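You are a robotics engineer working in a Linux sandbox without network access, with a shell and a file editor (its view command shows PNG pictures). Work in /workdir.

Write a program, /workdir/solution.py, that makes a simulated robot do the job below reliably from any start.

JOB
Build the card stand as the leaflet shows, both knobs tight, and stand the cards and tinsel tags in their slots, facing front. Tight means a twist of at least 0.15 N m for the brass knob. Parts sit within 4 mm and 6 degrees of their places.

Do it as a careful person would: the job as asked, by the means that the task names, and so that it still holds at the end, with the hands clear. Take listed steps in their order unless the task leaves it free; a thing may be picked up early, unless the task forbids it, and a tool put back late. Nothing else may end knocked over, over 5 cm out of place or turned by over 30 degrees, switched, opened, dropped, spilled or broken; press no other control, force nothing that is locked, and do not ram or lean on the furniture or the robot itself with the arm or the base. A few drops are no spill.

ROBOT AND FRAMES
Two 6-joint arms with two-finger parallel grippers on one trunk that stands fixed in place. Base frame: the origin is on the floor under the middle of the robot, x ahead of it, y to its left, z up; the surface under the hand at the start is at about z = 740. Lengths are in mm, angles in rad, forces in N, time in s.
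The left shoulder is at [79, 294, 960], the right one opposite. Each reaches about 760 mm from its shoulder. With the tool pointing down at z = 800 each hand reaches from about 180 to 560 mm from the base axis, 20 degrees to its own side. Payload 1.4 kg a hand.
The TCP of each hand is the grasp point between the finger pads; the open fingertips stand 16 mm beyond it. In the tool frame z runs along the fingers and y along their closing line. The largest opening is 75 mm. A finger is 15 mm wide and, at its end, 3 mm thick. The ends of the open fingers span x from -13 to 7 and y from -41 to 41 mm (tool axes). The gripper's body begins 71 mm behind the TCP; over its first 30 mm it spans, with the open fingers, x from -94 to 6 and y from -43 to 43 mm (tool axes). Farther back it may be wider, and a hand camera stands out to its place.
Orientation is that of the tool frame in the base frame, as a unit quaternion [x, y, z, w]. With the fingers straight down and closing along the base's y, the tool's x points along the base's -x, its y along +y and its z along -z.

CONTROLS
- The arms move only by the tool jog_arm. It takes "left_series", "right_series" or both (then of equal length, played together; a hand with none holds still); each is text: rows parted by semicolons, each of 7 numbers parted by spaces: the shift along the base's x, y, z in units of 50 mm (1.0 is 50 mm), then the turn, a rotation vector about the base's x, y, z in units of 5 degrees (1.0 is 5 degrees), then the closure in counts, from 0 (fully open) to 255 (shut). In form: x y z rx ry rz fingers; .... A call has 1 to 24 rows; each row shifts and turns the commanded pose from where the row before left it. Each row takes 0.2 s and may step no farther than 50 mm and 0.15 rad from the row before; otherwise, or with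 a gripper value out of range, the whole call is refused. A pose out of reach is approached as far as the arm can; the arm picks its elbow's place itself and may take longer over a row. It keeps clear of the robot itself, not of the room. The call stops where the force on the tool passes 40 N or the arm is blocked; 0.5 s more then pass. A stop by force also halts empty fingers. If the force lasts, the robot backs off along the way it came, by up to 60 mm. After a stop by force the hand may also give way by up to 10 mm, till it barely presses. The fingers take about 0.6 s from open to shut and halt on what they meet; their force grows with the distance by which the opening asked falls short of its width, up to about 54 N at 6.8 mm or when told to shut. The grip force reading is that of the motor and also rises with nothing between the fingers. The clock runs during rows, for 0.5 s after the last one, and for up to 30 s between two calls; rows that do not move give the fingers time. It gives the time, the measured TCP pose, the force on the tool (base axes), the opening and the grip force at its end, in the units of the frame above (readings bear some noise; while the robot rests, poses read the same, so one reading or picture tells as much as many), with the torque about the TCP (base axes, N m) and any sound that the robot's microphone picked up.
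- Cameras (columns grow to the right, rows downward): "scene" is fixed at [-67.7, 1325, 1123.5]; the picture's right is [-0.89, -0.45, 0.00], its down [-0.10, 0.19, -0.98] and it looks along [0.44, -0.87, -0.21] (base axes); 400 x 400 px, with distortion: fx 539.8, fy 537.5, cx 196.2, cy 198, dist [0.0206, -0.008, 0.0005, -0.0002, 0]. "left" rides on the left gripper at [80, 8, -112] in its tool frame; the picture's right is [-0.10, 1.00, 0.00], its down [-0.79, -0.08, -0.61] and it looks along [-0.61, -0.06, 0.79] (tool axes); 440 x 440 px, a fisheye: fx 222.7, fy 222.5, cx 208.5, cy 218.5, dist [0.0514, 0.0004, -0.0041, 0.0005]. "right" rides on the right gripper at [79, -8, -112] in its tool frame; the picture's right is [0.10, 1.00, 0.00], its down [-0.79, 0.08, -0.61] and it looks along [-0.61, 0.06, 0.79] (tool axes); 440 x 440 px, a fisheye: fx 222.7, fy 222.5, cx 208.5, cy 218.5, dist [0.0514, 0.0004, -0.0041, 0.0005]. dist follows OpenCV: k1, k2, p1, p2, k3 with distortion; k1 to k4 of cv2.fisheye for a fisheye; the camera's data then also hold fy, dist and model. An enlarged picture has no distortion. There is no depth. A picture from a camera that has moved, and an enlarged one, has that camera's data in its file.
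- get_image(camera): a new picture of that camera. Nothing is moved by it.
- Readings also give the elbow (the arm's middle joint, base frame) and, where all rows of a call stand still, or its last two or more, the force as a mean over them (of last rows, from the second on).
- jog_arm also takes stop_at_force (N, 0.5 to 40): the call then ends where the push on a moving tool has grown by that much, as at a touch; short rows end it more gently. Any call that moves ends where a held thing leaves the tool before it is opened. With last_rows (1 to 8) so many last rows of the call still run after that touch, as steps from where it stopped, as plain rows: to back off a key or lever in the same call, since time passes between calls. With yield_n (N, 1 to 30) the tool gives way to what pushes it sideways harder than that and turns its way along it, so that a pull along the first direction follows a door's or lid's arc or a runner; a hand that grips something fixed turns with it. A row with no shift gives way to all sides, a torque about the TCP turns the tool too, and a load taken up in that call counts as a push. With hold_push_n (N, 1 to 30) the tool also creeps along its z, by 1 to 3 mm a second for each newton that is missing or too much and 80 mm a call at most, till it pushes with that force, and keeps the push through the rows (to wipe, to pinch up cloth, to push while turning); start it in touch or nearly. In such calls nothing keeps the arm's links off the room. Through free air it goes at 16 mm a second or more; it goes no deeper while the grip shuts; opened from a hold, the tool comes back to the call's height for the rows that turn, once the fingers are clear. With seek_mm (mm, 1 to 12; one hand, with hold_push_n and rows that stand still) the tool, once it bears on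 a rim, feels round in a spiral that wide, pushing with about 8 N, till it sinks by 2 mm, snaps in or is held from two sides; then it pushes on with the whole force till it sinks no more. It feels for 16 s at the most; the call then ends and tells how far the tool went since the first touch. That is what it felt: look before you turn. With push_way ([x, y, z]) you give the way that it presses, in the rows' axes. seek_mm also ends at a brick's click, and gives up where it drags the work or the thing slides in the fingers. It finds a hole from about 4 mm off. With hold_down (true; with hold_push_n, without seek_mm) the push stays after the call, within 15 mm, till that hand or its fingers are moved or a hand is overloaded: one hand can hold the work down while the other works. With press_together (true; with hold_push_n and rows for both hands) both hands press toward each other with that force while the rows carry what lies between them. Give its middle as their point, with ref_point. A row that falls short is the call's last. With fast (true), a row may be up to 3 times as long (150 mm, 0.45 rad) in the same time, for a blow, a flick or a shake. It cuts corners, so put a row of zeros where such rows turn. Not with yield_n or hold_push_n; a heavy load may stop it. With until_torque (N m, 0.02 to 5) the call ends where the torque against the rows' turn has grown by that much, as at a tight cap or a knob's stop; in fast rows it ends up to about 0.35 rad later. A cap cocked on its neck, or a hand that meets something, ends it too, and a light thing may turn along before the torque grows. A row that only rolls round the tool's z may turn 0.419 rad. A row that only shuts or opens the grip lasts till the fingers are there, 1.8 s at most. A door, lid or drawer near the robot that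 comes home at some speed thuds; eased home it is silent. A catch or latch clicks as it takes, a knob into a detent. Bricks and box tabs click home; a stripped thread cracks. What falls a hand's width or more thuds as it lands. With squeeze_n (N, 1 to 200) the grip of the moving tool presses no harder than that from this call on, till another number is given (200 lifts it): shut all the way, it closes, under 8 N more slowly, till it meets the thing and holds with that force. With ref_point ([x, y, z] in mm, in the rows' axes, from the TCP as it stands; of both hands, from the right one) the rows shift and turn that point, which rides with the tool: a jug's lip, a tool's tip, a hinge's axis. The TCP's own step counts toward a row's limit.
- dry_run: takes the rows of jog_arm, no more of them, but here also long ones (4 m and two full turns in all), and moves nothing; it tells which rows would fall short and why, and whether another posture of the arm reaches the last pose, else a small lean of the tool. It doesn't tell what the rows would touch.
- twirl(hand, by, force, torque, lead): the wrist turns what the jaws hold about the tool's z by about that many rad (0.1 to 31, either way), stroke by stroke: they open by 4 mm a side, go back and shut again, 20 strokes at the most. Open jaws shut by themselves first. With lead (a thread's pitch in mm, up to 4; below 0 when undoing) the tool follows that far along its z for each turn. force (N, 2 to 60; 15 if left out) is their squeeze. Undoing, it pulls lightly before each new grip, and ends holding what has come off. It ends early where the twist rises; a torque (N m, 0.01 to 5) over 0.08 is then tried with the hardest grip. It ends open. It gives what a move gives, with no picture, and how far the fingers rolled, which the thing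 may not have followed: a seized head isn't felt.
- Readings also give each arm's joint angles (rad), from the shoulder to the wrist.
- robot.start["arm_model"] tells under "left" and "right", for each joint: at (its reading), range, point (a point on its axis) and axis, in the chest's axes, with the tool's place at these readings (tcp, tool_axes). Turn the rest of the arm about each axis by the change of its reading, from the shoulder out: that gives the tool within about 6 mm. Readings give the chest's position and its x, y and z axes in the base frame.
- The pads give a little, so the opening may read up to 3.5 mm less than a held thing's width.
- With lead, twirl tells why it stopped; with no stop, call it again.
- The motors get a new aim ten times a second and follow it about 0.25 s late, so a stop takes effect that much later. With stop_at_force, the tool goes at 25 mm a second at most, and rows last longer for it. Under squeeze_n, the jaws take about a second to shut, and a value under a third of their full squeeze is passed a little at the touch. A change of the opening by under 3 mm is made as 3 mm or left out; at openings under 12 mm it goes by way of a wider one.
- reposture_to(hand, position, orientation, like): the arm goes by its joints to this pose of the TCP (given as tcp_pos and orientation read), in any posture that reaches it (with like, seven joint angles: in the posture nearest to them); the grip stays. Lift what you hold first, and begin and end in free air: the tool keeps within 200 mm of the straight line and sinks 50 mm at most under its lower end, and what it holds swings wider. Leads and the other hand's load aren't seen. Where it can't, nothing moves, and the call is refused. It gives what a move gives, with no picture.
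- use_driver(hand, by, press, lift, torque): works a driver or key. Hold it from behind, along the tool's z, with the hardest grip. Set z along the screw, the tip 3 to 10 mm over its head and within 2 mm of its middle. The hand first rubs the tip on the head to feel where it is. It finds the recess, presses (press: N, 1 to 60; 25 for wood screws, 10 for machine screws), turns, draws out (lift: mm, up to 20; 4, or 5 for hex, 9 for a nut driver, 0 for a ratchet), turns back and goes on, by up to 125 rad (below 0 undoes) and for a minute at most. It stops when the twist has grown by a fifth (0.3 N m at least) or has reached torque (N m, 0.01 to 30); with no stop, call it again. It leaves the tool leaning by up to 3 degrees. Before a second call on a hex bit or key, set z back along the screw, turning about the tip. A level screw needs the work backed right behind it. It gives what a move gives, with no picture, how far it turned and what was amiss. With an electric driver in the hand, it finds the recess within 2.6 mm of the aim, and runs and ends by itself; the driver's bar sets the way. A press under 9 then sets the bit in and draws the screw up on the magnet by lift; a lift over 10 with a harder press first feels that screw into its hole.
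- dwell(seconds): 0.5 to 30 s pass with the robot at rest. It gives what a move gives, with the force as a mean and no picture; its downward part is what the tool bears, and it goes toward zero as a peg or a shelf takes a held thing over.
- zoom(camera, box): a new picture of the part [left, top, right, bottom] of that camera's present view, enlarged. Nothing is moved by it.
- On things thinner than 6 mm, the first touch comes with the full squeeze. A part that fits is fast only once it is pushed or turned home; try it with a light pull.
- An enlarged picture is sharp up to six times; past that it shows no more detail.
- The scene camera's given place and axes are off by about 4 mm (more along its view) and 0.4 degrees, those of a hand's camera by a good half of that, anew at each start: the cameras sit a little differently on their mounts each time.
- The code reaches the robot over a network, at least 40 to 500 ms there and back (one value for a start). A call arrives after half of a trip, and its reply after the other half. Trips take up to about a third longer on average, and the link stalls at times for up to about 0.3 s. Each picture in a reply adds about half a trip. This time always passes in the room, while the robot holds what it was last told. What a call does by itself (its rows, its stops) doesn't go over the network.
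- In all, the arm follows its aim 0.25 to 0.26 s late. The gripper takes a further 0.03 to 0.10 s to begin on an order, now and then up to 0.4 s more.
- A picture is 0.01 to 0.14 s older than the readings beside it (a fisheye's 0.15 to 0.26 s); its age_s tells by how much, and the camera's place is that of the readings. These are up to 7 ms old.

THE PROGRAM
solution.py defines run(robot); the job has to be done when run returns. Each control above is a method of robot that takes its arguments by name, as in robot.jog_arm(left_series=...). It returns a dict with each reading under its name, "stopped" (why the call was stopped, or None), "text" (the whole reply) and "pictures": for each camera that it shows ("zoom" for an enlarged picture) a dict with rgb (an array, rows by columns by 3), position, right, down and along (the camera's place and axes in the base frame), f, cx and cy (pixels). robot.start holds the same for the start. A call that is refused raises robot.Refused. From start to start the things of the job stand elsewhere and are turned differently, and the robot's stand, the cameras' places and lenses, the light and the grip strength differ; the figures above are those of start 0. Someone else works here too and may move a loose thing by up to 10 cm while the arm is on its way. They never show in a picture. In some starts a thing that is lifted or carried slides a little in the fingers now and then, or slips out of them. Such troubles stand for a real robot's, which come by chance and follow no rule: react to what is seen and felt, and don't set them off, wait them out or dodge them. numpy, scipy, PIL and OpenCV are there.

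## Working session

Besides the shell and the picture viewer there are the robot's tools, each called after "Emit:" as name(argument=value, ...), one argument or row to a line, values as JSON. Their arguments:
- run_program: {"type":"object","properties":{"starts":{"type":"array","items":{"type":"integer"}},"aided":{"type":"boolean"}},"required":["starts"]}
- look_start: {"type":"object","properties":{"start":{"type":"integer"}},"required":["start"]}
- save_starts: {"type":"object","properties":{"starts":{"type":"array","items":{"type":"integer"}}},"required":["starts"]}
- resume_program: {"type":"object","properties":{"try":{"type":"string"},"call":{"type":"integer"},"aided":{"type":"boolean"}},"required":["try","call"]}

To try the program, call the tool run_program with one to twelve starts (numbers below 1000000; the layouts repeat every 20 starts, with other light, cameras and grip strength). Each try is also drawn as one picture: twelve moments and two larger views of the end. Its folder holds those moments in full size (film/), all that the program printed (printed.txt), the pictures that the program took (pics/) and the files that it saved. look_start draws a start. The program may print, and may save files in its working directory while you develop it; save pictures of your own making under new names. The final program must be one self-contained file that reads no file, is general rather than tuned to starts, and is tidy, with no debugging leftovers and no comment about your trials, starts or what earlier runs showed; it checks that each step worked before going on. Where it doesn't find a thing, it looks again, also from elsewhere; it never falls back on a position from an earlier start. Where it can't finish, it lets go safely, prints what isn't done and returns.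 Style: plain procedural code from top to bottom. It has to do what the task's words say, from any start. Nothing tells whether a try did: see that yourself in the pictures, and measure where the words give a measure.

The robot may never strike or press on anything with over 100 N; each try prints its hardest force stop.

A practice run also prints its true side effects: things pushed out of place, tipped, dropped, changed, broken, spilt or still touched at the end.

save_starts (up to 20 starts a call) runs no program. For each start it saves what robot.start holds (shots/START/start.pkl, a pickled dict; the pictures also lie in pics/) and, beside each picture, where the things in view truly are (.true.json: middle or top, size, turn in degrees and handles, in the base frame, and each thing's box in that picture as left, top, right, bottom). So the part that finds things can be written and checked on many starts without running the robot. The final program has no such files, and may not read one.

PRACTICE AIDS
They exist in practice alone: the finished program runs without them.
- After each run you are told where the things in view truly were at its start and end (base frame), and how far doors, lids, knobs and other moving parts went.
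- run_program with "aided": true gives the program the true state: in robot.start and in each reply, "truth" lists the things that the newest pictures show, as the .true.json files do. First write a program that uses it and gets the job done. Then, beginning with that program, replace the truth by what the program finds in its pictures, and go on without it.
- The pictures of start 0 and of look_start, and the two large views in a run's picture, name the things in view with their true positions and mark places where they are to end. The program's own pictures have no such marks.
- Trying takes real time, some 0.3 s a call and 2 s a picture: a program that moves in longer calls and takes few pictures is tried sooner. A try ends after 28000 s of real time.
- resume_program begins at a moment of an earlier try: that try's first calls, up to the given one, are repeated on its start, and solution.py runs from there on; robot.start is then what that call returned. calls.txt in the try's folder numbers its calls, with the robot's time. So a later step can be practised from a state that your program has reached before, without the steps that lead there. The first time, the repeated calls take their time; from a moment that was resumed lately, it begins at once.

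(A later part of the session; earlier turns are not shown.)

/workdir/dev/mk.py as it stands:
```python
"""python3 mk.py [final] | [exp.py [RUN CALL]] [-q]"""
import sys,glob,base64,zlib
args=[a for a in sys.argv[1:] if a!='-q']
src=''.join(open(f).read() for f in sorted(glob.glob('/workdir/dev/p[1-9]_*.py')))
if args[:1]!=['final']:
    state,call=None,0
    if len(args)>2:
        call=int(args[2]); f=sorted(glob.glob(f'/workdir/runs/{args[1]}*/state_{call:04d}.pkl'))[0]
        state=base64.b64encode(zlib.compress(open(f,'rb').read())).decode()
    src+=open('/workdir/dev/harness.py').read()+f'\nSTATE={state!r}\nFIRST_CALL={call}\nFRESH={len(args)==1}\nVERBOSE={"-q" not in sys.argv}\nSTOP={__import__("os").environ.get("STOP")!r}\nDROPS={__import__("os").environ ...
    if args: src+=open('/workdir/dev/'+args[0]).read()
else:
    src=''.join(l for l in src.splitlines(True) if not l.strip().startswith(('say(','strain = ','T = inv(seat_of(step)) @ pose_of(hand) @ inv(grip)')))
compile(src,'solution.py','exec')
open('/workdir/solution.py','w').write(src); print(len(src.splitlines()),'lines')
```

Emit:
run_program(
  starts=[180,181,182,183,184,185,186,187,188,189,190,191],
)

```text
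start 180: the program ran to its end; ended at 2317 s after 1126 calls; force stops 0; side effects: none; picture: runs/066_start180/film.png
truly, at the start (base frame, mm): stand base middle [522.0, 12.0, 768.0], turned -99.0 degrees; stepped side middle [323.0, -377.0, 804.0], turned -93.0 degrees; stepped side middle [403.0, -382.0, 804.0], turned -93.0 degrees; red rail middle [466.0, 295.0, 770.0], turned -1.0 degrees; green rail middle [444.0, 491.0, 759.0], turned 40.0 degrees; blue rail middle [346.0, 83.0, 773.0], turned -101.0 degrees; post middle [298.0, 29.0, 753.0], turned 170.0 degrees; post middle [342.0, 28.0, 753.0], turned -176.0 degrees; top bar middle [467.0, 347.0, 767.0], turned -1.0 degrees; tinsel tag middle [350.0, -255.0, 795.0], turned -93.0 degrees; tinsel tag middle [393.0, -258.0, 795.0], turned -93.0 degrees; tinsel tag middle [479.0, -263.0, 795.0], turned -93.0 degrees; tinsel tag middle [565.0, -268.0, 795.0], turned -93.0 degrees; tinsel tag middle [307.0, -253.0, 795.0], turned -93.0 degrees; tinsel tag middle [436.0, -260.0, 795.0], turned -93.0 degrees; tinsel tag middle [522.0, -265.0, 795.0], turned -93.0 degrees
truly, at the end (base frame, mm): stand base middle [464.0, 11.0, 768.0], turned -90.0 degrees; stepped side middle [447.0, 129.0, 806.0], turned 0.0 degrees; stepped side middle [446.0, -107.0, 806.0], turned 0.0 degrees; red rail middle [406.0, 11.0, 787.0], turned -90.0 degrees; green rail middle [446.0, 11.0, 825.0], turned -90.0 degrees; blue rail middle [486.0, 12.0, 863.0], turned -90.0 degrees; post middle [531.0, 159.0, 865.0], turned -92.0 degrees; post middle [530.0, -137.0, 865.0], turned -2.0 degrees; top bar middle [530.0, 10.0, 946.0], turned -90.0 degrees; tinsel tag middle [400.0, 129.0, 835.0],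 turned -90.0 degrees; tinsel tag middle [400.0, 51.0, 835.0], turned -90.0 degrees; tinsel tag middle [400.0, -29.0, 835.0], turned -90.0 degrees; tinsel tag middle [400.0, -107.0, 835.0], turned -90.0 degrees; tinsel tag middle [440.0, 89.0, 873.0], turned -90.0 degrees; tinsel tag middle [440.0, 11.0, 873.0], turned -90.0 degrees; tinsel tag middle [440.0, -69.0, 873.0], turned -90.0 degrees
tag 1: the tag 1 does not go in
The stand is built and all cards and tags are in.

start 181: the program ran to its end; ended at 2487 s after 1115 calls; force stops 0; side effects: none; picture: runs/066_start181/film.png
truly, at the start (base frame, mm): stand base middle [553.0, -62.0, 768.0], turned -93.0 degrees; stepped side middle [394.0, -438.0, 804.0], turned -91.0 degrees; stepped side middle [474.0, -439.0, 804.0], turned -91.0 degrees; red rail middle [503.0, 249.0, 770.0], turned -1.0 degrees; green rail middle [546.0, 427.0, 753.0], turned -16.0 degrees; blue rail middle [538.0, 132.0, 751.0], turned -4.0 degrees; post middle [341.0, 10.0, 753.0], turned 89.0 degrees; post middle [385.0, 9.0, 753.0], turned 89.0 degrees; top bar middle [504.0, 301.0, 767.0], turned -1.0 degrees; tinsel tag middle [416.0, -315.0, 795.0], turned -91.0 degrees; tinsel tag middle [459.0, -316.0, 795.0], turned -91.0 degrees; tinsel tag middle [545.0, -318.0, 795.0], turned -91.0 degrees; tinsel tag middle [631.0, -319.0, 795.0], turned -91.0 degrees; tinsel tag middle [373.0, -315.0, 795.0], turned -91.0 degrees; tinsel tag middle [502.0, -317.0, 795.0], turned -91.0 degrees; tinsel tag middle [588.0, -318.0, 795.0], turned -91.0 degrees
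truly, at the end (base frame, mm): stand base middle [483.0, -63.0, 768.0], turned -90.0 degrees; stepped side middle [465.0, 55.0, 806.0], turned 1.0 degrees; stepped side middle [466.0, -181.0, 806.0], turned 1.0 degrees; red rail middle [425.0, -64.0, 787.0], turned -89.0 degrees; green rail middle [465.0, -64.0, 825.0], turned -89.0 degrees; blue rail middle [505.0, -62.0, 863.0], turned -89.0 degrees; post middle [548.0, 85.0, 865.0], turned -91.0 degrees; post middle [550.0, -211.0, 865.0], turned -2.0 degrees; top bar middle [549.0, -62.0, 946.0], turned -90.0 degrees; tinsel tag middle [418.0, 54.0, 835.0], turned -89.0 degrees; tinsel tag middle [421.0, -24.0, 835.0], turned -89.0 degrees; tinsel tag middle [420.0, -105.0, 835.0], turned -89.0 degrees; tinsel tag middle [420.0, -183.0, 835.0], turned -89.0 degrees; tinsel tag middle [458.0, 15.0, 873.0], turned -89.0 degrees; tinsel tag middle [459.0, -63.0, 873.0], turned -89.0 degrees; tinsel tag middle [460.0, -143.0, 873.0], turned -89.0 degrees
red rail: stopped in row 12 (left hand): the held thing left the tool; the commanded pose is now the measured one
green rail: a pose is out of reach
green rail: a pose is out of reach
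green rail: a pose is out of reach
green rail: a pose is out of reach
The stand is built and all cards and tags are in.

start 182: the program ran to its end; ended at 2579 s after 1221 calls; force stops 0; side effects: none; picture: runs/066_start182/film.png
truly, at the start (base frame, mm): stand base middle [552.0, -75.0, 768.0], turned -93.0 degrees; stepped side middle [393.0, -438.0, 804.0], turned -90.0 degrees; stepped side middle [473.0, -438.0, 804.0], turned -90.0 degrees; red rail middle [520.0, 253.0, 770.0], turned 11.0 degrees; green rail middle [493.0, 442.0, 759.0], turned 159.0 degrees; blue rail middle [530.0, 202.0, 770.0], turned 11.0 degrees; post middle [357.0, 4.0, 753.0], turned 95.0 degrees; post middle [401.0, 8.0, 753.0], turned 95.0 degrees; top bar middle [510.0, 304.0, 767.0], turned 11.0 degrees; tinsel tag middle [413.0, -315.0, 795.0], turned -90.0 degrees; tinsel tag middle [456.0, -315.0, 795.0], turned -90.0 degrees; tinsel tag middle [542.0, -315.0, 795.0], turned -90.0 degrees; tinsel tag middle [628.0, -315.0, 795.0], turned -90.0 degrees; tinsel tag middle [370.0, -315.0, 795.0], turned -90.0 degrees; tinsel tag middle [499.0, -315.0, 795.0], turned -90.0 degrees; tinsel tag middle [585.0, -315.0, 795.0], turned -90.0 degrees
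truly, at the end (base frame, mm): stand base middle [494.0, -76.0, 768.0], turned -89.0 degrees; stepped side middle [473.0, 41.0, 806.0], turned 1.0 degrees; stepped side middle [478.0, -195.0, 806.0], turned 1.0 degrees; red rail middle [436.0, -78.0, 787.0], turned -89.0 degrees; green rail middle [476.0, -77.0, 825.0], turned 91.0 degrees; blue rail middle [516.0, -75.0, 863.0], turned -89.0 degrees; post middle [557.0, 73.0, 865.0], turned -90.0 degrees; post middle [563.0, -223.0, 865.0], turned 179.0 degrees; top bar middle [561.0, -74.0, 946.0], turned -89.0 degrees; tinsel tag middle [427.0, 41.0, 835.0], turned -89.0 degrees; tinsel tag middle [429.0, -39.0, 835.0], turned -89.0 degrees; tinsel tag middle [430.0, -118.0, 835.0], turned -89.0 degrees; tinsel tag middle [432.0, -196.0, 835.0], turned -89.0 degrees; tinsel tag middle [468.0, 2.0, 873.0], turned -89.0 degrees; tinsel tag middle [469.0, -77.0, 873.0], turned -89.0 degrees; tinsel tag middle [471.0, -157.0, 873.0], turned -89.0 degrees
green rail: the green rail is not where it was
green rail: the left hand did not shut on what it should
knob 1: the knob 1 does not get tight
knob 1: stopped in row 6 (right hand): the held thing left the tool; the commanded pose is now the measured one
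The stand is built and all cards and tags are in.

start 183: the program ran to its end; ended at 2514 s after 1237 calls; force stops 0; side effects: none; picture: runs/066_start183/film.png
truly, at the start (base frame, mm): stand base middle [578.0, 101.0, 768.0], turned -81.0 degrees; stepped side middle [393.0, -288.0, 804.0], turned -90.0 degrees; stepped side middle [473.0, -288.0, 804.0], turned -90.0 degrees; red rail middle [533.0, 398.0, 770.0], turned 2.0 degrees; green rail middle [529.0, 502.0, 770.0], turned 2.0 degrees; blue rail middle [570.0, 359.0, 770.0], turned 1.0 degrees; post middle [341.0, 134.0, 753.0], turned 88.0 degrees; post middle [385.0, 132.0, 753.0], turned 88.0 degrees; top bar middle [531.0, 450.0, 767.0], turned 2.0 degrees; tinsel tag middle [413.0, -165.0, 795.0], turned -90.0 degrees; tinsel tag middle [456.0, -165.0, 795.0], turned -90.0 degrees; tinsel tag middle [542.0, -165.0, 795.0], turned -90.0 degrees; tinsel tag middle [628.0, -165.0, 795.0], turned -90.0 degrees; tinsel tag middle [370.0, -165.0, 795.0], turned -90.0 degrees; tinsel tag middle [499.0, -165.0, 795.0], turned -90.0 degrees; tinsel tag middle [585.0, -165.0, 795.0], turned -90.0 degrees
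truly, at the end (base frame, mm): stand base middle [492.0, 105.0, 768.0], turned -91.0 degrees; stepped side middle [476.0, 223.0, 806.0], turned -1.0 degrees; stepped side middle [472.0, -13.0, 806.0], turned -1.0 degrees; red rail middle [434.0, 105.0, 787.0], turned -91.0 degrees; green rail middle [474.0, 104.0, 825.0], turned -91.0 degrees; blue rail middle [514.0, 104.0, 863.0], turned -91.0 degrees; post middle [560.0, 252.0, 865.0], turned 177.0 degrees; post middle [556.0, -44.0, 865.0], turned -93.0 degrees; top bar middle [558.0, 104.0, 946.0], turned -91.0 degrees; tinsel tag middle [430.0, 223.0, 835.0], turned -91.0 degrees; tinsel tag middle [428.0, 144.0, 835.0], turned -91.0 degrees; tinsel tag middle [427.0, 66.0, 835.0], turned -91.0 degrees; tinsel tag middle [426.0, -14.0, 835.0], turned -91.0 degrees; tinsel tag middle [469.0, 183.0, 873.0], turned -91.0 degrees; tinsel tag middle [468.0, 105.0, 873.0], turned -91.0 degrees; tinsel tag middle [466.0, 25.0, 873.0], turned -91.0 degrees
bar: the bar does not go in
The stand is built and all cards and tags are in.

start 184: the program ran to its end; ended at 2373 s after 1092 calls; force stops 0; side effects: none; picture: runs/066_start184/film.png
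truly, at the start (base frame, mm): stand base middle [547.0, 48.0, 768.0], turned -88.0 degrees; stepped side middle [347.0, -341.0, 804.0], turned -89.0 degrees; stepped side middle [427.0, -339.0, 804.0], turned -89.0 degrees; red rail middle [456.0, 350.0, 770.0], turned -3.0 degrees; green rail middle [462.0, 454.0, 770.0], turned -3.0 degrees; blue rail middle [453.0, 298.0, 770.0], turned -3.0 degrees; post middle [353.0, 119.0, 753.0], turned 87.0 degrees; post middle [397.0, 117.0, 753.0], turned 87.0 degrees; top bar middle [459.0, 402.0, 767.0], turned -3.0 degrees; tinsel tag middle [364.0, -218.0, 795.0], turned -89.0 degrees; tinsel tag middle [407.0, -217.0, 795.0], turned -89.0 degrees; tinsel tag middle [493.0, -215.0, 795.0], turned -89.0 degrees; tinsel tag middle [579.0, -213.0, 795.0], turned -89.0 degrees; tinsel tag middle [321.0, -219.0, 795.0], turned -89.0 degrees; tinsel tag middle [450.0, -216.0, 795.0], turned -89.0 degrees; tinsel tag middle [536.0, -214.0, 795.0], turned -89.0 degrees
truly, at the end (base frame, mm): stand base middle [481.0, 46.0, 768.0], turned -92.0 degrees; stepped side middle [466.0, 165.0, 806.0], turned -2.0 degrees; stepped side middle [460.0, -72.0, 806.0], turned -2.0 degrees; red rail middle [423.0, 48.0, 787.0], turned -92.0 degrees; green rail middle [463.0, 46.0, 825.0], turned -91.0 degrees; blue rail middle [503.0, 45.0, 863.0], turned -91.0 degrees; post middle [551.0, 192.0, 865.0], turned -94.0 degrees; post middle [543.0, -104.0, 865.0], turned -4.0 degrees; top bar middle [547.0, 44.0, 946.0], turned -92.0 degrees; tinsel tag middle [420.0, 167.0, 835.0], turned -92.0 degrees; tinsel tag middle [418.0, 89.0, 835.0], turned -92.0 degrees; tinsel tag middle [416.0, 9.0, 835.0], turned -92.0 degrees;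 tinsel tag middle [414.0, -70.0, 835.0], turned -92.0 degrees; tinsel tag middle [459.0, 125.0, 873.0], turned -91.0 degrees; tinsel tag middle [457.0, 46.0, 873.0], turned -91.0 degrees; tinsel tag middle [455.0, -33.0, 873.0], turned -91.0 degrees
base: the red rail had to be pressed down
The stand is built and all cards and tags are in.

start 185: the program ran to its end; ended at 2245 s after 1113 calls; force stops 0; side effects: none; picture: runs/066_start185/film.png
truly, at the start (base frame, mm): stand base middle [424.0, 97.0, 768.0], turned -89.0 degrees; stepped side middle [232.0, -286.0, 804.0], turned -91.0 degrees; stepped side middle [312.0, -288.0, 804.0], turned -91.0 degrees; red rail middle [364.0, 405.0, 770.0], turned 2.0 degrees; green rail middle [360.0, 509.0, 770.0], turned 2.0 degrees; blue rail middle [366.0, 353.0, 770.0], turned 2.0 degrees; post middle [233.0, 131.0, 753.0], turned 84.0 degrees; post middle [277.0, 126.0, 753.0], turned 84.0 degrees; top bar middle [362.0, 457.0, 767.0], turned 2.0 degrees; tinsel tag middle [254.0, -164.0, 795.0], turned -91.0 degrees; tinsel tag middle [297.0, -164.0, 795.0], turned -91.0 degrees; tinsel tag middle [383.0, -166.0, 795.0], turned -91.0 degrees; tinsel tag middle [469.0, -167.0, 795.0], turned -91.0 degrees; tinsel tag middle [211.0, -163.0, 795.0], turned -91.0 degrees; tinsel tag middle [340.0, -165.0, 795.0], turned -91.0 degrees; tinsel tag middle [426.0, -166.0, 795.0], turned -91.0 degrees
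truly, at the end (base frame, mm): stand base middle [424.0, 98.0, 768.0], turned -89.0 degrees; stepped side middle [403.0, 215.0, 806.0], turned 1.0 degrees; stepped side middle [409.0, -21.0, 806.0], turned 1.0 degrees; red rail middle [366.0, 97.0, 787.0], turned -89.0 degrees; green rail middle [406.0, 97.0, 825.0], turned -89.0 degrees; blue rail middle [446.0, 98.0, 863.0], turned -89.0 degrees; post middle [487.0, 247.0, 865.0], turned -90.0 degrees; post middle [494.0, -48.0, 865.0], turned -89.0 degrees; top bar middle [491.0, 99.0, 946.0], turned 91.0 degrees; tinsel tag middle [357.0, 216.0, 835.0], turned -89.0 degrees; tinsel tag middle [359.0, 137.0, 835.0], turned -89.0 degrees; tinsel tag middle [361.0, 58.0, 835.0], turned -89.0 degrees; tinsel tag middle [363.0, -21.0, 835.0], turned -89.0 degrees; tinsel tag middle [398.0, 175.0, 873.0], turned -89.0 degrees; tinsel tag middle [400.0, 97.0, 873.0], turned -89.0 degrees; tinsel tag middle [402.0, 17.0, 873.0], turned -89.0 degrees
navy card: the navy card does not sit right
tag 6: the tag 6 does not sit right
base: the red rail had to be pressed down
base: the red rail had to be pressed down
The stand is built and all cards and tags are in.

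start 186: the program ran to its end; ended at 2393 s after 1178 calls; force stops 0; side effects: none; picture: runs/066_start186/film.png
truly, at the start (base frame, mm): stand base middle [545.0, 35.0, 768.0], turned -86.0 degrees; stepped side middle [325.0, -337.0, 804.0], turned -92.0 degrees; stepped side middle [405.0, -340.0, 804.0], turned -92.0 degrees; red rail middle [482.0, 345.0, 770.0], turned 10.0 degrees; green rail middle [489.0, 468.0, 770.0], turned -160.0 degrees; blue rail middle [491.0, 294.0, 770.0], turned 10.0 degrees; post middle [331.0, 113.0, 753.0], turned 78.0 degrees; post middle [374.0, 103.0, 753.0], turned 78.0 degrees; top bar middle [473.0, 397.0, 767.0], turned 10.0 degrees; tinsel tag middle [350.0, -215.0, 795.0], turned -92.0 degrees; tinsel tag middle [393.0, -216.0, 795.0], turned -92.0 degrees; tinsel tag middle [479.0, -219.0, 795.0], turned -92.0 degrees; tinsel tag middle [565.0, -223.0, 795.0], turned -92.0 degrees; tinsel tag middle [307.0, -213.0, 795.0], turned -92.0 degrees; tinsel tag middle [436.0, -218.0, 795.0], turned -92.0 degrees; tinsel tag middle [522.0, -221.0, 795.0], turned -92.0 degrees
truly, at the end (base frame, mm): stand base middle [480.0, 34.0, 768.0], turned -90.0 degrees; stepped side middle [462.0, 152.0, 806.0], turned 0.0 degrees; stepped side middle [462.0, -84.0, 806.0], turned 0.0 degrees; red rail middle [422.0, 35.0, 787.0], turned -90.0 degrees; green rail middle [462.0, 34.0, 825.0], turned 90.0 degrees; blue rail middle [502.0, 34.0, 863.0], turned -90.0 degrees; post middle [546.0, 182.0, 865.0], turned -92.0 degrees; post middle [545.0, -114.0, 865.0], turned -2.0 degrees; top bar middle [545.0, 34.0, 946.0], turned -90.0 degrees; tinsel tag middle [420.0, 154.0, 836.0], turned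 -90.0 degrees; tinsel tag middle [420.0, 74.0, 836.0], turned -90.0 degrees; tinsel tag middle [420.0, -4.0, 836.0], turned -90.0 degrees; tinsel tag middle [416.0, -83.0, 835.0], turned -90.0 degrees; tinsel tag middle [456.0, 114.0, 873.0], turned -90.0 degrees; tinsel tag middle [456.0, 34.0, 873.0], turned -90.0 degrees; tinsel tag middle [455.0, -45.0, 873.0], turned -90.0 degrees
base: the red rail had to be pressed down
base: the red rail had to be pressed down
base: the red rail had to be pressed down
The stand is built and all cards and tags are in.

start 187: the program ran to its end; ended at 2588 s after 1240 calls; force stops 0; side effects: none; picture: runs/066_start187/film.png
truly, at the start (base frame, mm): stand base middle [507.0, 15.0, 768.0], turned -98.0 degrees; stepped side middle [356.0, -386.0, 804.0], turned -91.0 degrees; stepped side middle [436.0, -388.0, 804.0], turned -91.0 degrees; red rail middle [461.0, 298.0, 770.0], turned -1.0 degrees; green rail middle [428.0, 415.0, 770.0], turned 2.0 degrees; blue rail middle [460.0, 246.0, 770.0], turned -1.0 degrees; post middle [305.0, 30.0, 753.0], turned 91.0 degrees; post middle [349.0, 31.0, 753.0], turned 91.0 degrees; top bar middle [462.0, 350.0, 767.0], turned -1.0 degrees; tinsel tag middle [378.0, -264.0, 795.0], turned -91.0 degrees; tinsel tag middle [421.0, -264.0, 795.0], turned -91.0 degrees; tinsel tag middle [507.0, -265.0, 795.0], turned -91.0 degrees; tinsel tag middle [593.0, -267.0, 795.0], turned -91.0 degrees; tinsel tag middle [335.0, -263.0, 795.0], turned -91.0 degrees; tinsel tag middle [464.0, -265.0, 795.0], turned -91.0 degrees; tinsel tag middle [550.0, -266.0, 795.0], turned -91.0 degrees
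truly, at the end (base frame, mm): stand base middle [473.0, 14.0, 768.0], turned -92.0 degrees; stepped side middle [458.0, 132.0, 806.0], turned -1.0 degrees; stepped side middle [451.0, -104.0, 806.0], turned -1.0 degrees; red rail middle [414.0, 15.0, 787.0], turned -92.0 degrees; green rail middle [455.0, 14.0, 825.0], turned -92.0 degrees; blue rail middle [495.0, 13.0, 863.0], turned -92.0 degrees; post middle [543.0, 160.0, 865.0], turned -94.0 degrees; post middle [534.0, -136.0, 865.0], turned -4.0 degrees; top bar middle [538.0, 12.0, 946.0], turned -92.0 degrees; tinsel tag middle [411.0, 134.0, 835.0], turned -92.0 degrees; tinsel tag middle [409.0, 55.0, 835.0], turned -92.0 degrees; tinsel tag middle [407.0, -24.0, 835.0], turned -92.0 degrees; tinsel tag middle [405.0, -103.0, 835.0], turned -92.0 degrees; tinsel tag middle [451.0, 93.0, 873.0], turned -92.0 degrees; tinsel tag middle [451.0, 15.0, 873.0], turned -91.0 degrees; tinsel tag middle [446.0, -65.0, 873.0], turned -92.0 degrees
side 0: the left hand did not shut on what it should
bar: the bar does not go in
The stand is built and all cards and tags are in.

start 188: the program ran to its end; ended at 2316 s after 1044 calls; force stops 0; side effects: none; picture: runs/066_start188/film.png
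truly, at the start (base frame, mm): stand base middle [506.0, 44.0, 768.0], turned -97.0 degrees; stepped side middle [354.0, -331.0, 804.0], turned -92.0 degrees; stepped side middle [434.0, -333.0, 804.0], turned -92.0 degrees; red rail middle [460.0, 349.0, 770.0], turned -5.0 degrees; green rail middle [504.0, 513.0, 751.0], turned 169.0 degrees; blue rail middle [455.0, 297.0, 770.0], turned -5.0 degrees; post middle [304.0, 104.0, 753.0], turned 85.0 degrees; post middle [347.0, 101.0, 753.0], turned 85.0 degrees; top bar middle [464.0, 400.0, 767.0], turned -5.0 degrees; tinsel tag middle [378.0, -208.0, 795.0], turned -92.0 degrees; tinsel tag middle [421.0, -209.0, 795.0], turned -92.0 degrees; tinsel tag middle [506.0, -212.0, 795.0], turned -92.0 degrees; tinsel tag middle [592.0, -214.0, 795.0], turned -92.0 degrees; tinsel tag middle [335.0, -207.0, 795.0], turned -92.0 degrees; tinsel tag middle [464.0, -211.0, 795.0], turned -92.0 degrees; tinsel tag middle [549.0, -213.0, 795.0], turned -92.0 degrees
truly, at the end (base frame, mm): stand base middle [478.0, 43.0, 768.0], turned -90.0 degrees; stepped side middle [460.0, 161.0, 806.0], turned 0.0 degrees; stepped side middle [460.0, -75.0, 806.0], turned 0.0 degrees; red rail middle [419.0, 44.0, 787.0], turned -90.0 degrees; green rail middle [459.0, 43.0, 825.0], turned 90.0 degrees; blue rail middle [500.0, 43.0, 863.0], turned -90.0 degrees; post middle [544.0, 191.0, 865.0], turned -92.0 degrees; post middle [543.0, -105.0, 865.0], turned -2.0 degrees; top bar middle [544.0, 42.0, 946.0], turned -90.0 degrees; tinsel tag middle [413.0, 162.0, 835.0], turned -90.0 degrees; tinsel tag middle [413.0, 84.0, 835.0], turned -90.0 degrees; tinsel tag middle [413.0, 5.0, 835.0], turned -90.0 degrees; tinsel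 tag middle [413.0, -75.0, 835.0], turned -90.0 degrees; tinsel tag middle [453.0, 122.0, 873.0], turned -90.0 degrees; tinsel tag middle [453.0, 42.0, 873.0], turned -90.0 degrees; tinsel tag middle [453.0, -36.0, 873.0], turned -90.0 degrees
The stand is built and all cards and tags are in.

start 189: the program ran to its end; ended at 2167 s after 1021 calls; force stops 0; side effects: none; picture: runs/066_start189/film.png
truly, at the start (base frame, mm): stand base middle [436.0, 119.0, 768.0], turned -86.0 degrees; stepped side middle [243.0, -280.0, 804.0], turned -90.0 degrees; stepped side middle [323.0, -280.0, 804.0], turned -90.0 degrees; red rail middle [378.0, 399.0, 770.0], turned 0.0 degrees; green rail middle [393.0, 564.0, 753.0], turned 1.0 degrees; blue rail middle [378.0, 347.0, 770.0], turned 0.0 degrees; post middle [209.0, 163.0, 753.0], turned 88.0 degrees; post middle [253.0, 161.0, 753.0], turned 88.0 degrees; top bar middle [378.0, 451.0, 767.0], turned 0.0 degrees; tinsel tag middle [264.0, -157.0, 795.0], turned -90.0 degrees; tinsel tag middle [306.0, -157.0, 795.0], turned -90.0 degrees; tinsel tag middle [392.0, -157.0, 795.0], turned -90.0 degrees; tinsel tag middle [478.0, -157.0, 795.0], turned -90.0 degrees; tinsel tag middle [220.0, -157.0, 795.0], turned -90.0 degrees; tinsel tag middle [350.0, -157.0, 795.0], turned -90.0 degrees; tinsel tag middle [435.0, -157.0, 795.0], turned -90.0 degrees
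truly, at the end (base frame, mm): stand base middle [435.0, 119.0, 768.0], turned -86.0 degrees; stepped side middle [409.0, 236.0, 806.0], turned 5.0 degrees; stepped side middle [426.0, 0.0, 806.0], turned 5.0 degrees; red rail middle [378.0, 114.0, 787.0], turned -86.0 degrees; green rail middle [418.0, 117.0, 825.0], turned -86.0 degrees; blue rail middle [458.0, 121.0, 863.0], turned -86.0 degrees; post middle [490.0, 272.0, 865.0], turned 93.0 degrees; post middle [513.0, -23.0, 865.0], turned -178.0 degrees; top bar middle [502.0, 123.0, 946.0], turned -86.0 degrees; tinsel tag middle [362.0, 232.0, 835.0], turned -86.0 degrees; tinsel tag middle [368.0, 154.0, 835.0], turned -86.0 degrees; tinsel tag middle [377.0, 75.0, 835.0], turned -85.0 degrees; tinsel tag middle [381.0, -4.0, 835.0], turned -86.0 degrees; tinsel tag middle [405.0, 196.0, 873.0], turned -86.0 degrees; tinsel tag middle [411.0, 117.0, 873.0], turned -86.0 degrees; tinsel tag middle [417.0, 39.0, 873.0], turned -86.0 degrees
post 1: stopped in row 4 (left hand): the held thing left the tool; the commanded pose is now the measured one
knob 1: a pose is out of reach
The stand is built and all cards and tags are in.

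start 190: the program ran to its end; ended at 2406 s after 1133 calls; force stops 0; side effects: none; picture: runs/066_start190/film.png
truly, at the start (base frame, mm): stand base middle [532.0, -3.0, 768.0], turned -81.0 degrees; stepped side middle [322.0, -385.0, 804.0], turned -92.0 degrees; stepped side middle [402.0, -387.0, 804.0], turned -92.0 degrees; red rail middle [467.0, 304.0, 770.0], turned 10.0 degrees; green rail middle [464.0, 449.0, 764.0], turned 20.0 degrees; blue rail middle [476.0, 253.0, 770.0], turned 10.0 degrees; post middle [314.0, 48.0, 753.0], turned 98.0 degrees; post middle [357.0, 55.0, 753.0], turned 98.0 degrees; top bar middle [458.0, 355.0, 767.0], turned 10.0 degrees; tinsel tag middle [347.0, -263.0, 795.0], turned -92.0 degrees; tinsel tag middle [389.0, -264.0, 795.0], turned -92.0 degrees; tinsel tag middle [475.0, -267.0, 795.0], turned -92.0 degrees; tinsel tag middle [561.0, -270.0, 795.0], turned -92.0 degrees; tinsel tag middle [304.0, -261.0, 795.0], turned -92.0 degrees; tinsel tag middle [433.0, -265.0, 795.0], turned -92.0 degrees; tinsel tag middle [518.0, -268.0, 795.0], turned -92.0 degrees
truly, at the end (base frame, mm): stand base middle [485.0, 2.0, 768.0], turned -90.0 degrees; stepped side middle [467.0, 120.0, 806.0], turned 0.0 degrees; stepped side middle [466.0, -116.0, 806.0], turned 0.0 degrees; red rail middle [427.0, 3.0, 787.0], turned -90.0 degrees; green rail middle [467.0, 2.0, 825.0], turned -90.0 degrees; blue rail middle [506.0, 2.0, 863.0], turned -90.0 degrees; post middle [551.0, 149.0, 865.0], turned -92.0 degrees; post middle [550.0, -146.0, 865.0], turned -1.0 degrees; top bar middle [550.0, 1.0, 946.0], turned 90.0 degrees; tinsel tag middle [421.0, 122.0, 835.0], turned -90.0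 degrees; tinsel tag middle [421.0, 43.0, 835.0], turned -90.0 degrees; tinsel tag middle [420.0, -37.0, 835.0], turned -90.0 degrees; tinsel tag middle [420.0, -116.0, 835.0], turned -90.0 degrees; tinsel tag middle [460.0, 80.0, 873.0], turned -90.0 degrees; tinsel tag middle [460.0, 2.0, 873.0], turned -90.0 degrees; tinsel tag middle [460.0, -77.0, 873.0], turned -90.0 degrees
blue rail: the blue rail does not go in
The stand is built and all cards and tags are in.

start 191: the program ran to its end; ended at 3147 s after 1232 calls; force stops 0; side effects: none; picture: runs/066_start191/film.png
truly, at the start (base frame, mm): stand base middle [539.0, 119.0, 768.0], turned -100.0 degrees; stepped side middle [349.0, -282.0, 804.0], turned -92.0 degrees; stepped side middle [429.0, -284.0, 804.0], turned -92.0 degrees; red rail middle [478.0, 399.0, 770.0], turned 0.0 degrees; green rail middle [444.0, 518.0, 770.0], turned 173.0 degrees; blue rail middle [478.0, 347.0, 770.0], turned 0.0 degrees; post middle [308.0, 139.0, 753.0], turned 99.0 degrees; post middle [352.0, 145.0, 753.0], turned 99.0 degrees; top bar middle [478.0, 451.0, 767.0], turned 0.0 degrees; tinsel tag middle [373.0, -159.0, 795.0], turned -92.0 degrees; tinsel tag middle [416.0, -161.0, 795.0], turned -92.0 degrees; tinsel tag middle [502.0, -163.0, 795.0], turned -92.0 degrees; tinsel tag middle [588.0, -165.0, 795.0], turned -92.0 degrees; tinsel tag middle [330.0, -158.0, 795.0], turned -92.0 degrees; tinsel tag middle [459.0, -162.0, 795.0], turned -92.0 degrees; tinsel tag middle [545.0, -164.0, 795.0], turned -92.0 degrees
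truly, at the end (base frame, mm): stand base middle [480.0, 119.0, 768.0], turned -90.0 degrees; stepped side middle [462.0, 237.0, 806.0], turned 0.0 degrees; stepped side middle [462.0, 1.0, 806.0], turned 0.0 degrees; red rail middle [422.0, 119.0, 787.0], turned -90.0 degrees; green rail middle [462.0, 119.0, 825.0], turned 90.0 degrees; blue rail middle [502.0, 119.0, 863.0], turned -90.0 degrees; post middle [545.0, -29.0, 865.0], turned -93.0 degrees; top bar middle [547.0, 118.0, 946.0], turned 90.0 degrees; tinsel tag middle [416.0, 238.0, 835.0], turned -90.0 degrees; tinsel tag middle [416.0, 159.0, 835.0], turned -90.0 degrees; tinsel tag middle [416.0, 80.0, 835.0], turned -90.0 degrees; tinsel tag middle [416.0, 1.0, 835.0], turned -90.0 degrees; tinsel tag middle [456.0, 199.0, 873.0], turned -90.0 degrees; tinsel tag middle [461.0, 120.0, 874.0], turned -90.0 degrees; tinsel tag middle [461.0, 40.0, 874.0], turned -90.0 degrees; layered card middle [505.0, 194.0, 916.0], turned -90.0 degrees
base: the red rail had to be pressed down
base: the red rail had to be pressed down
The stand is built and all cards and tags are in.
```

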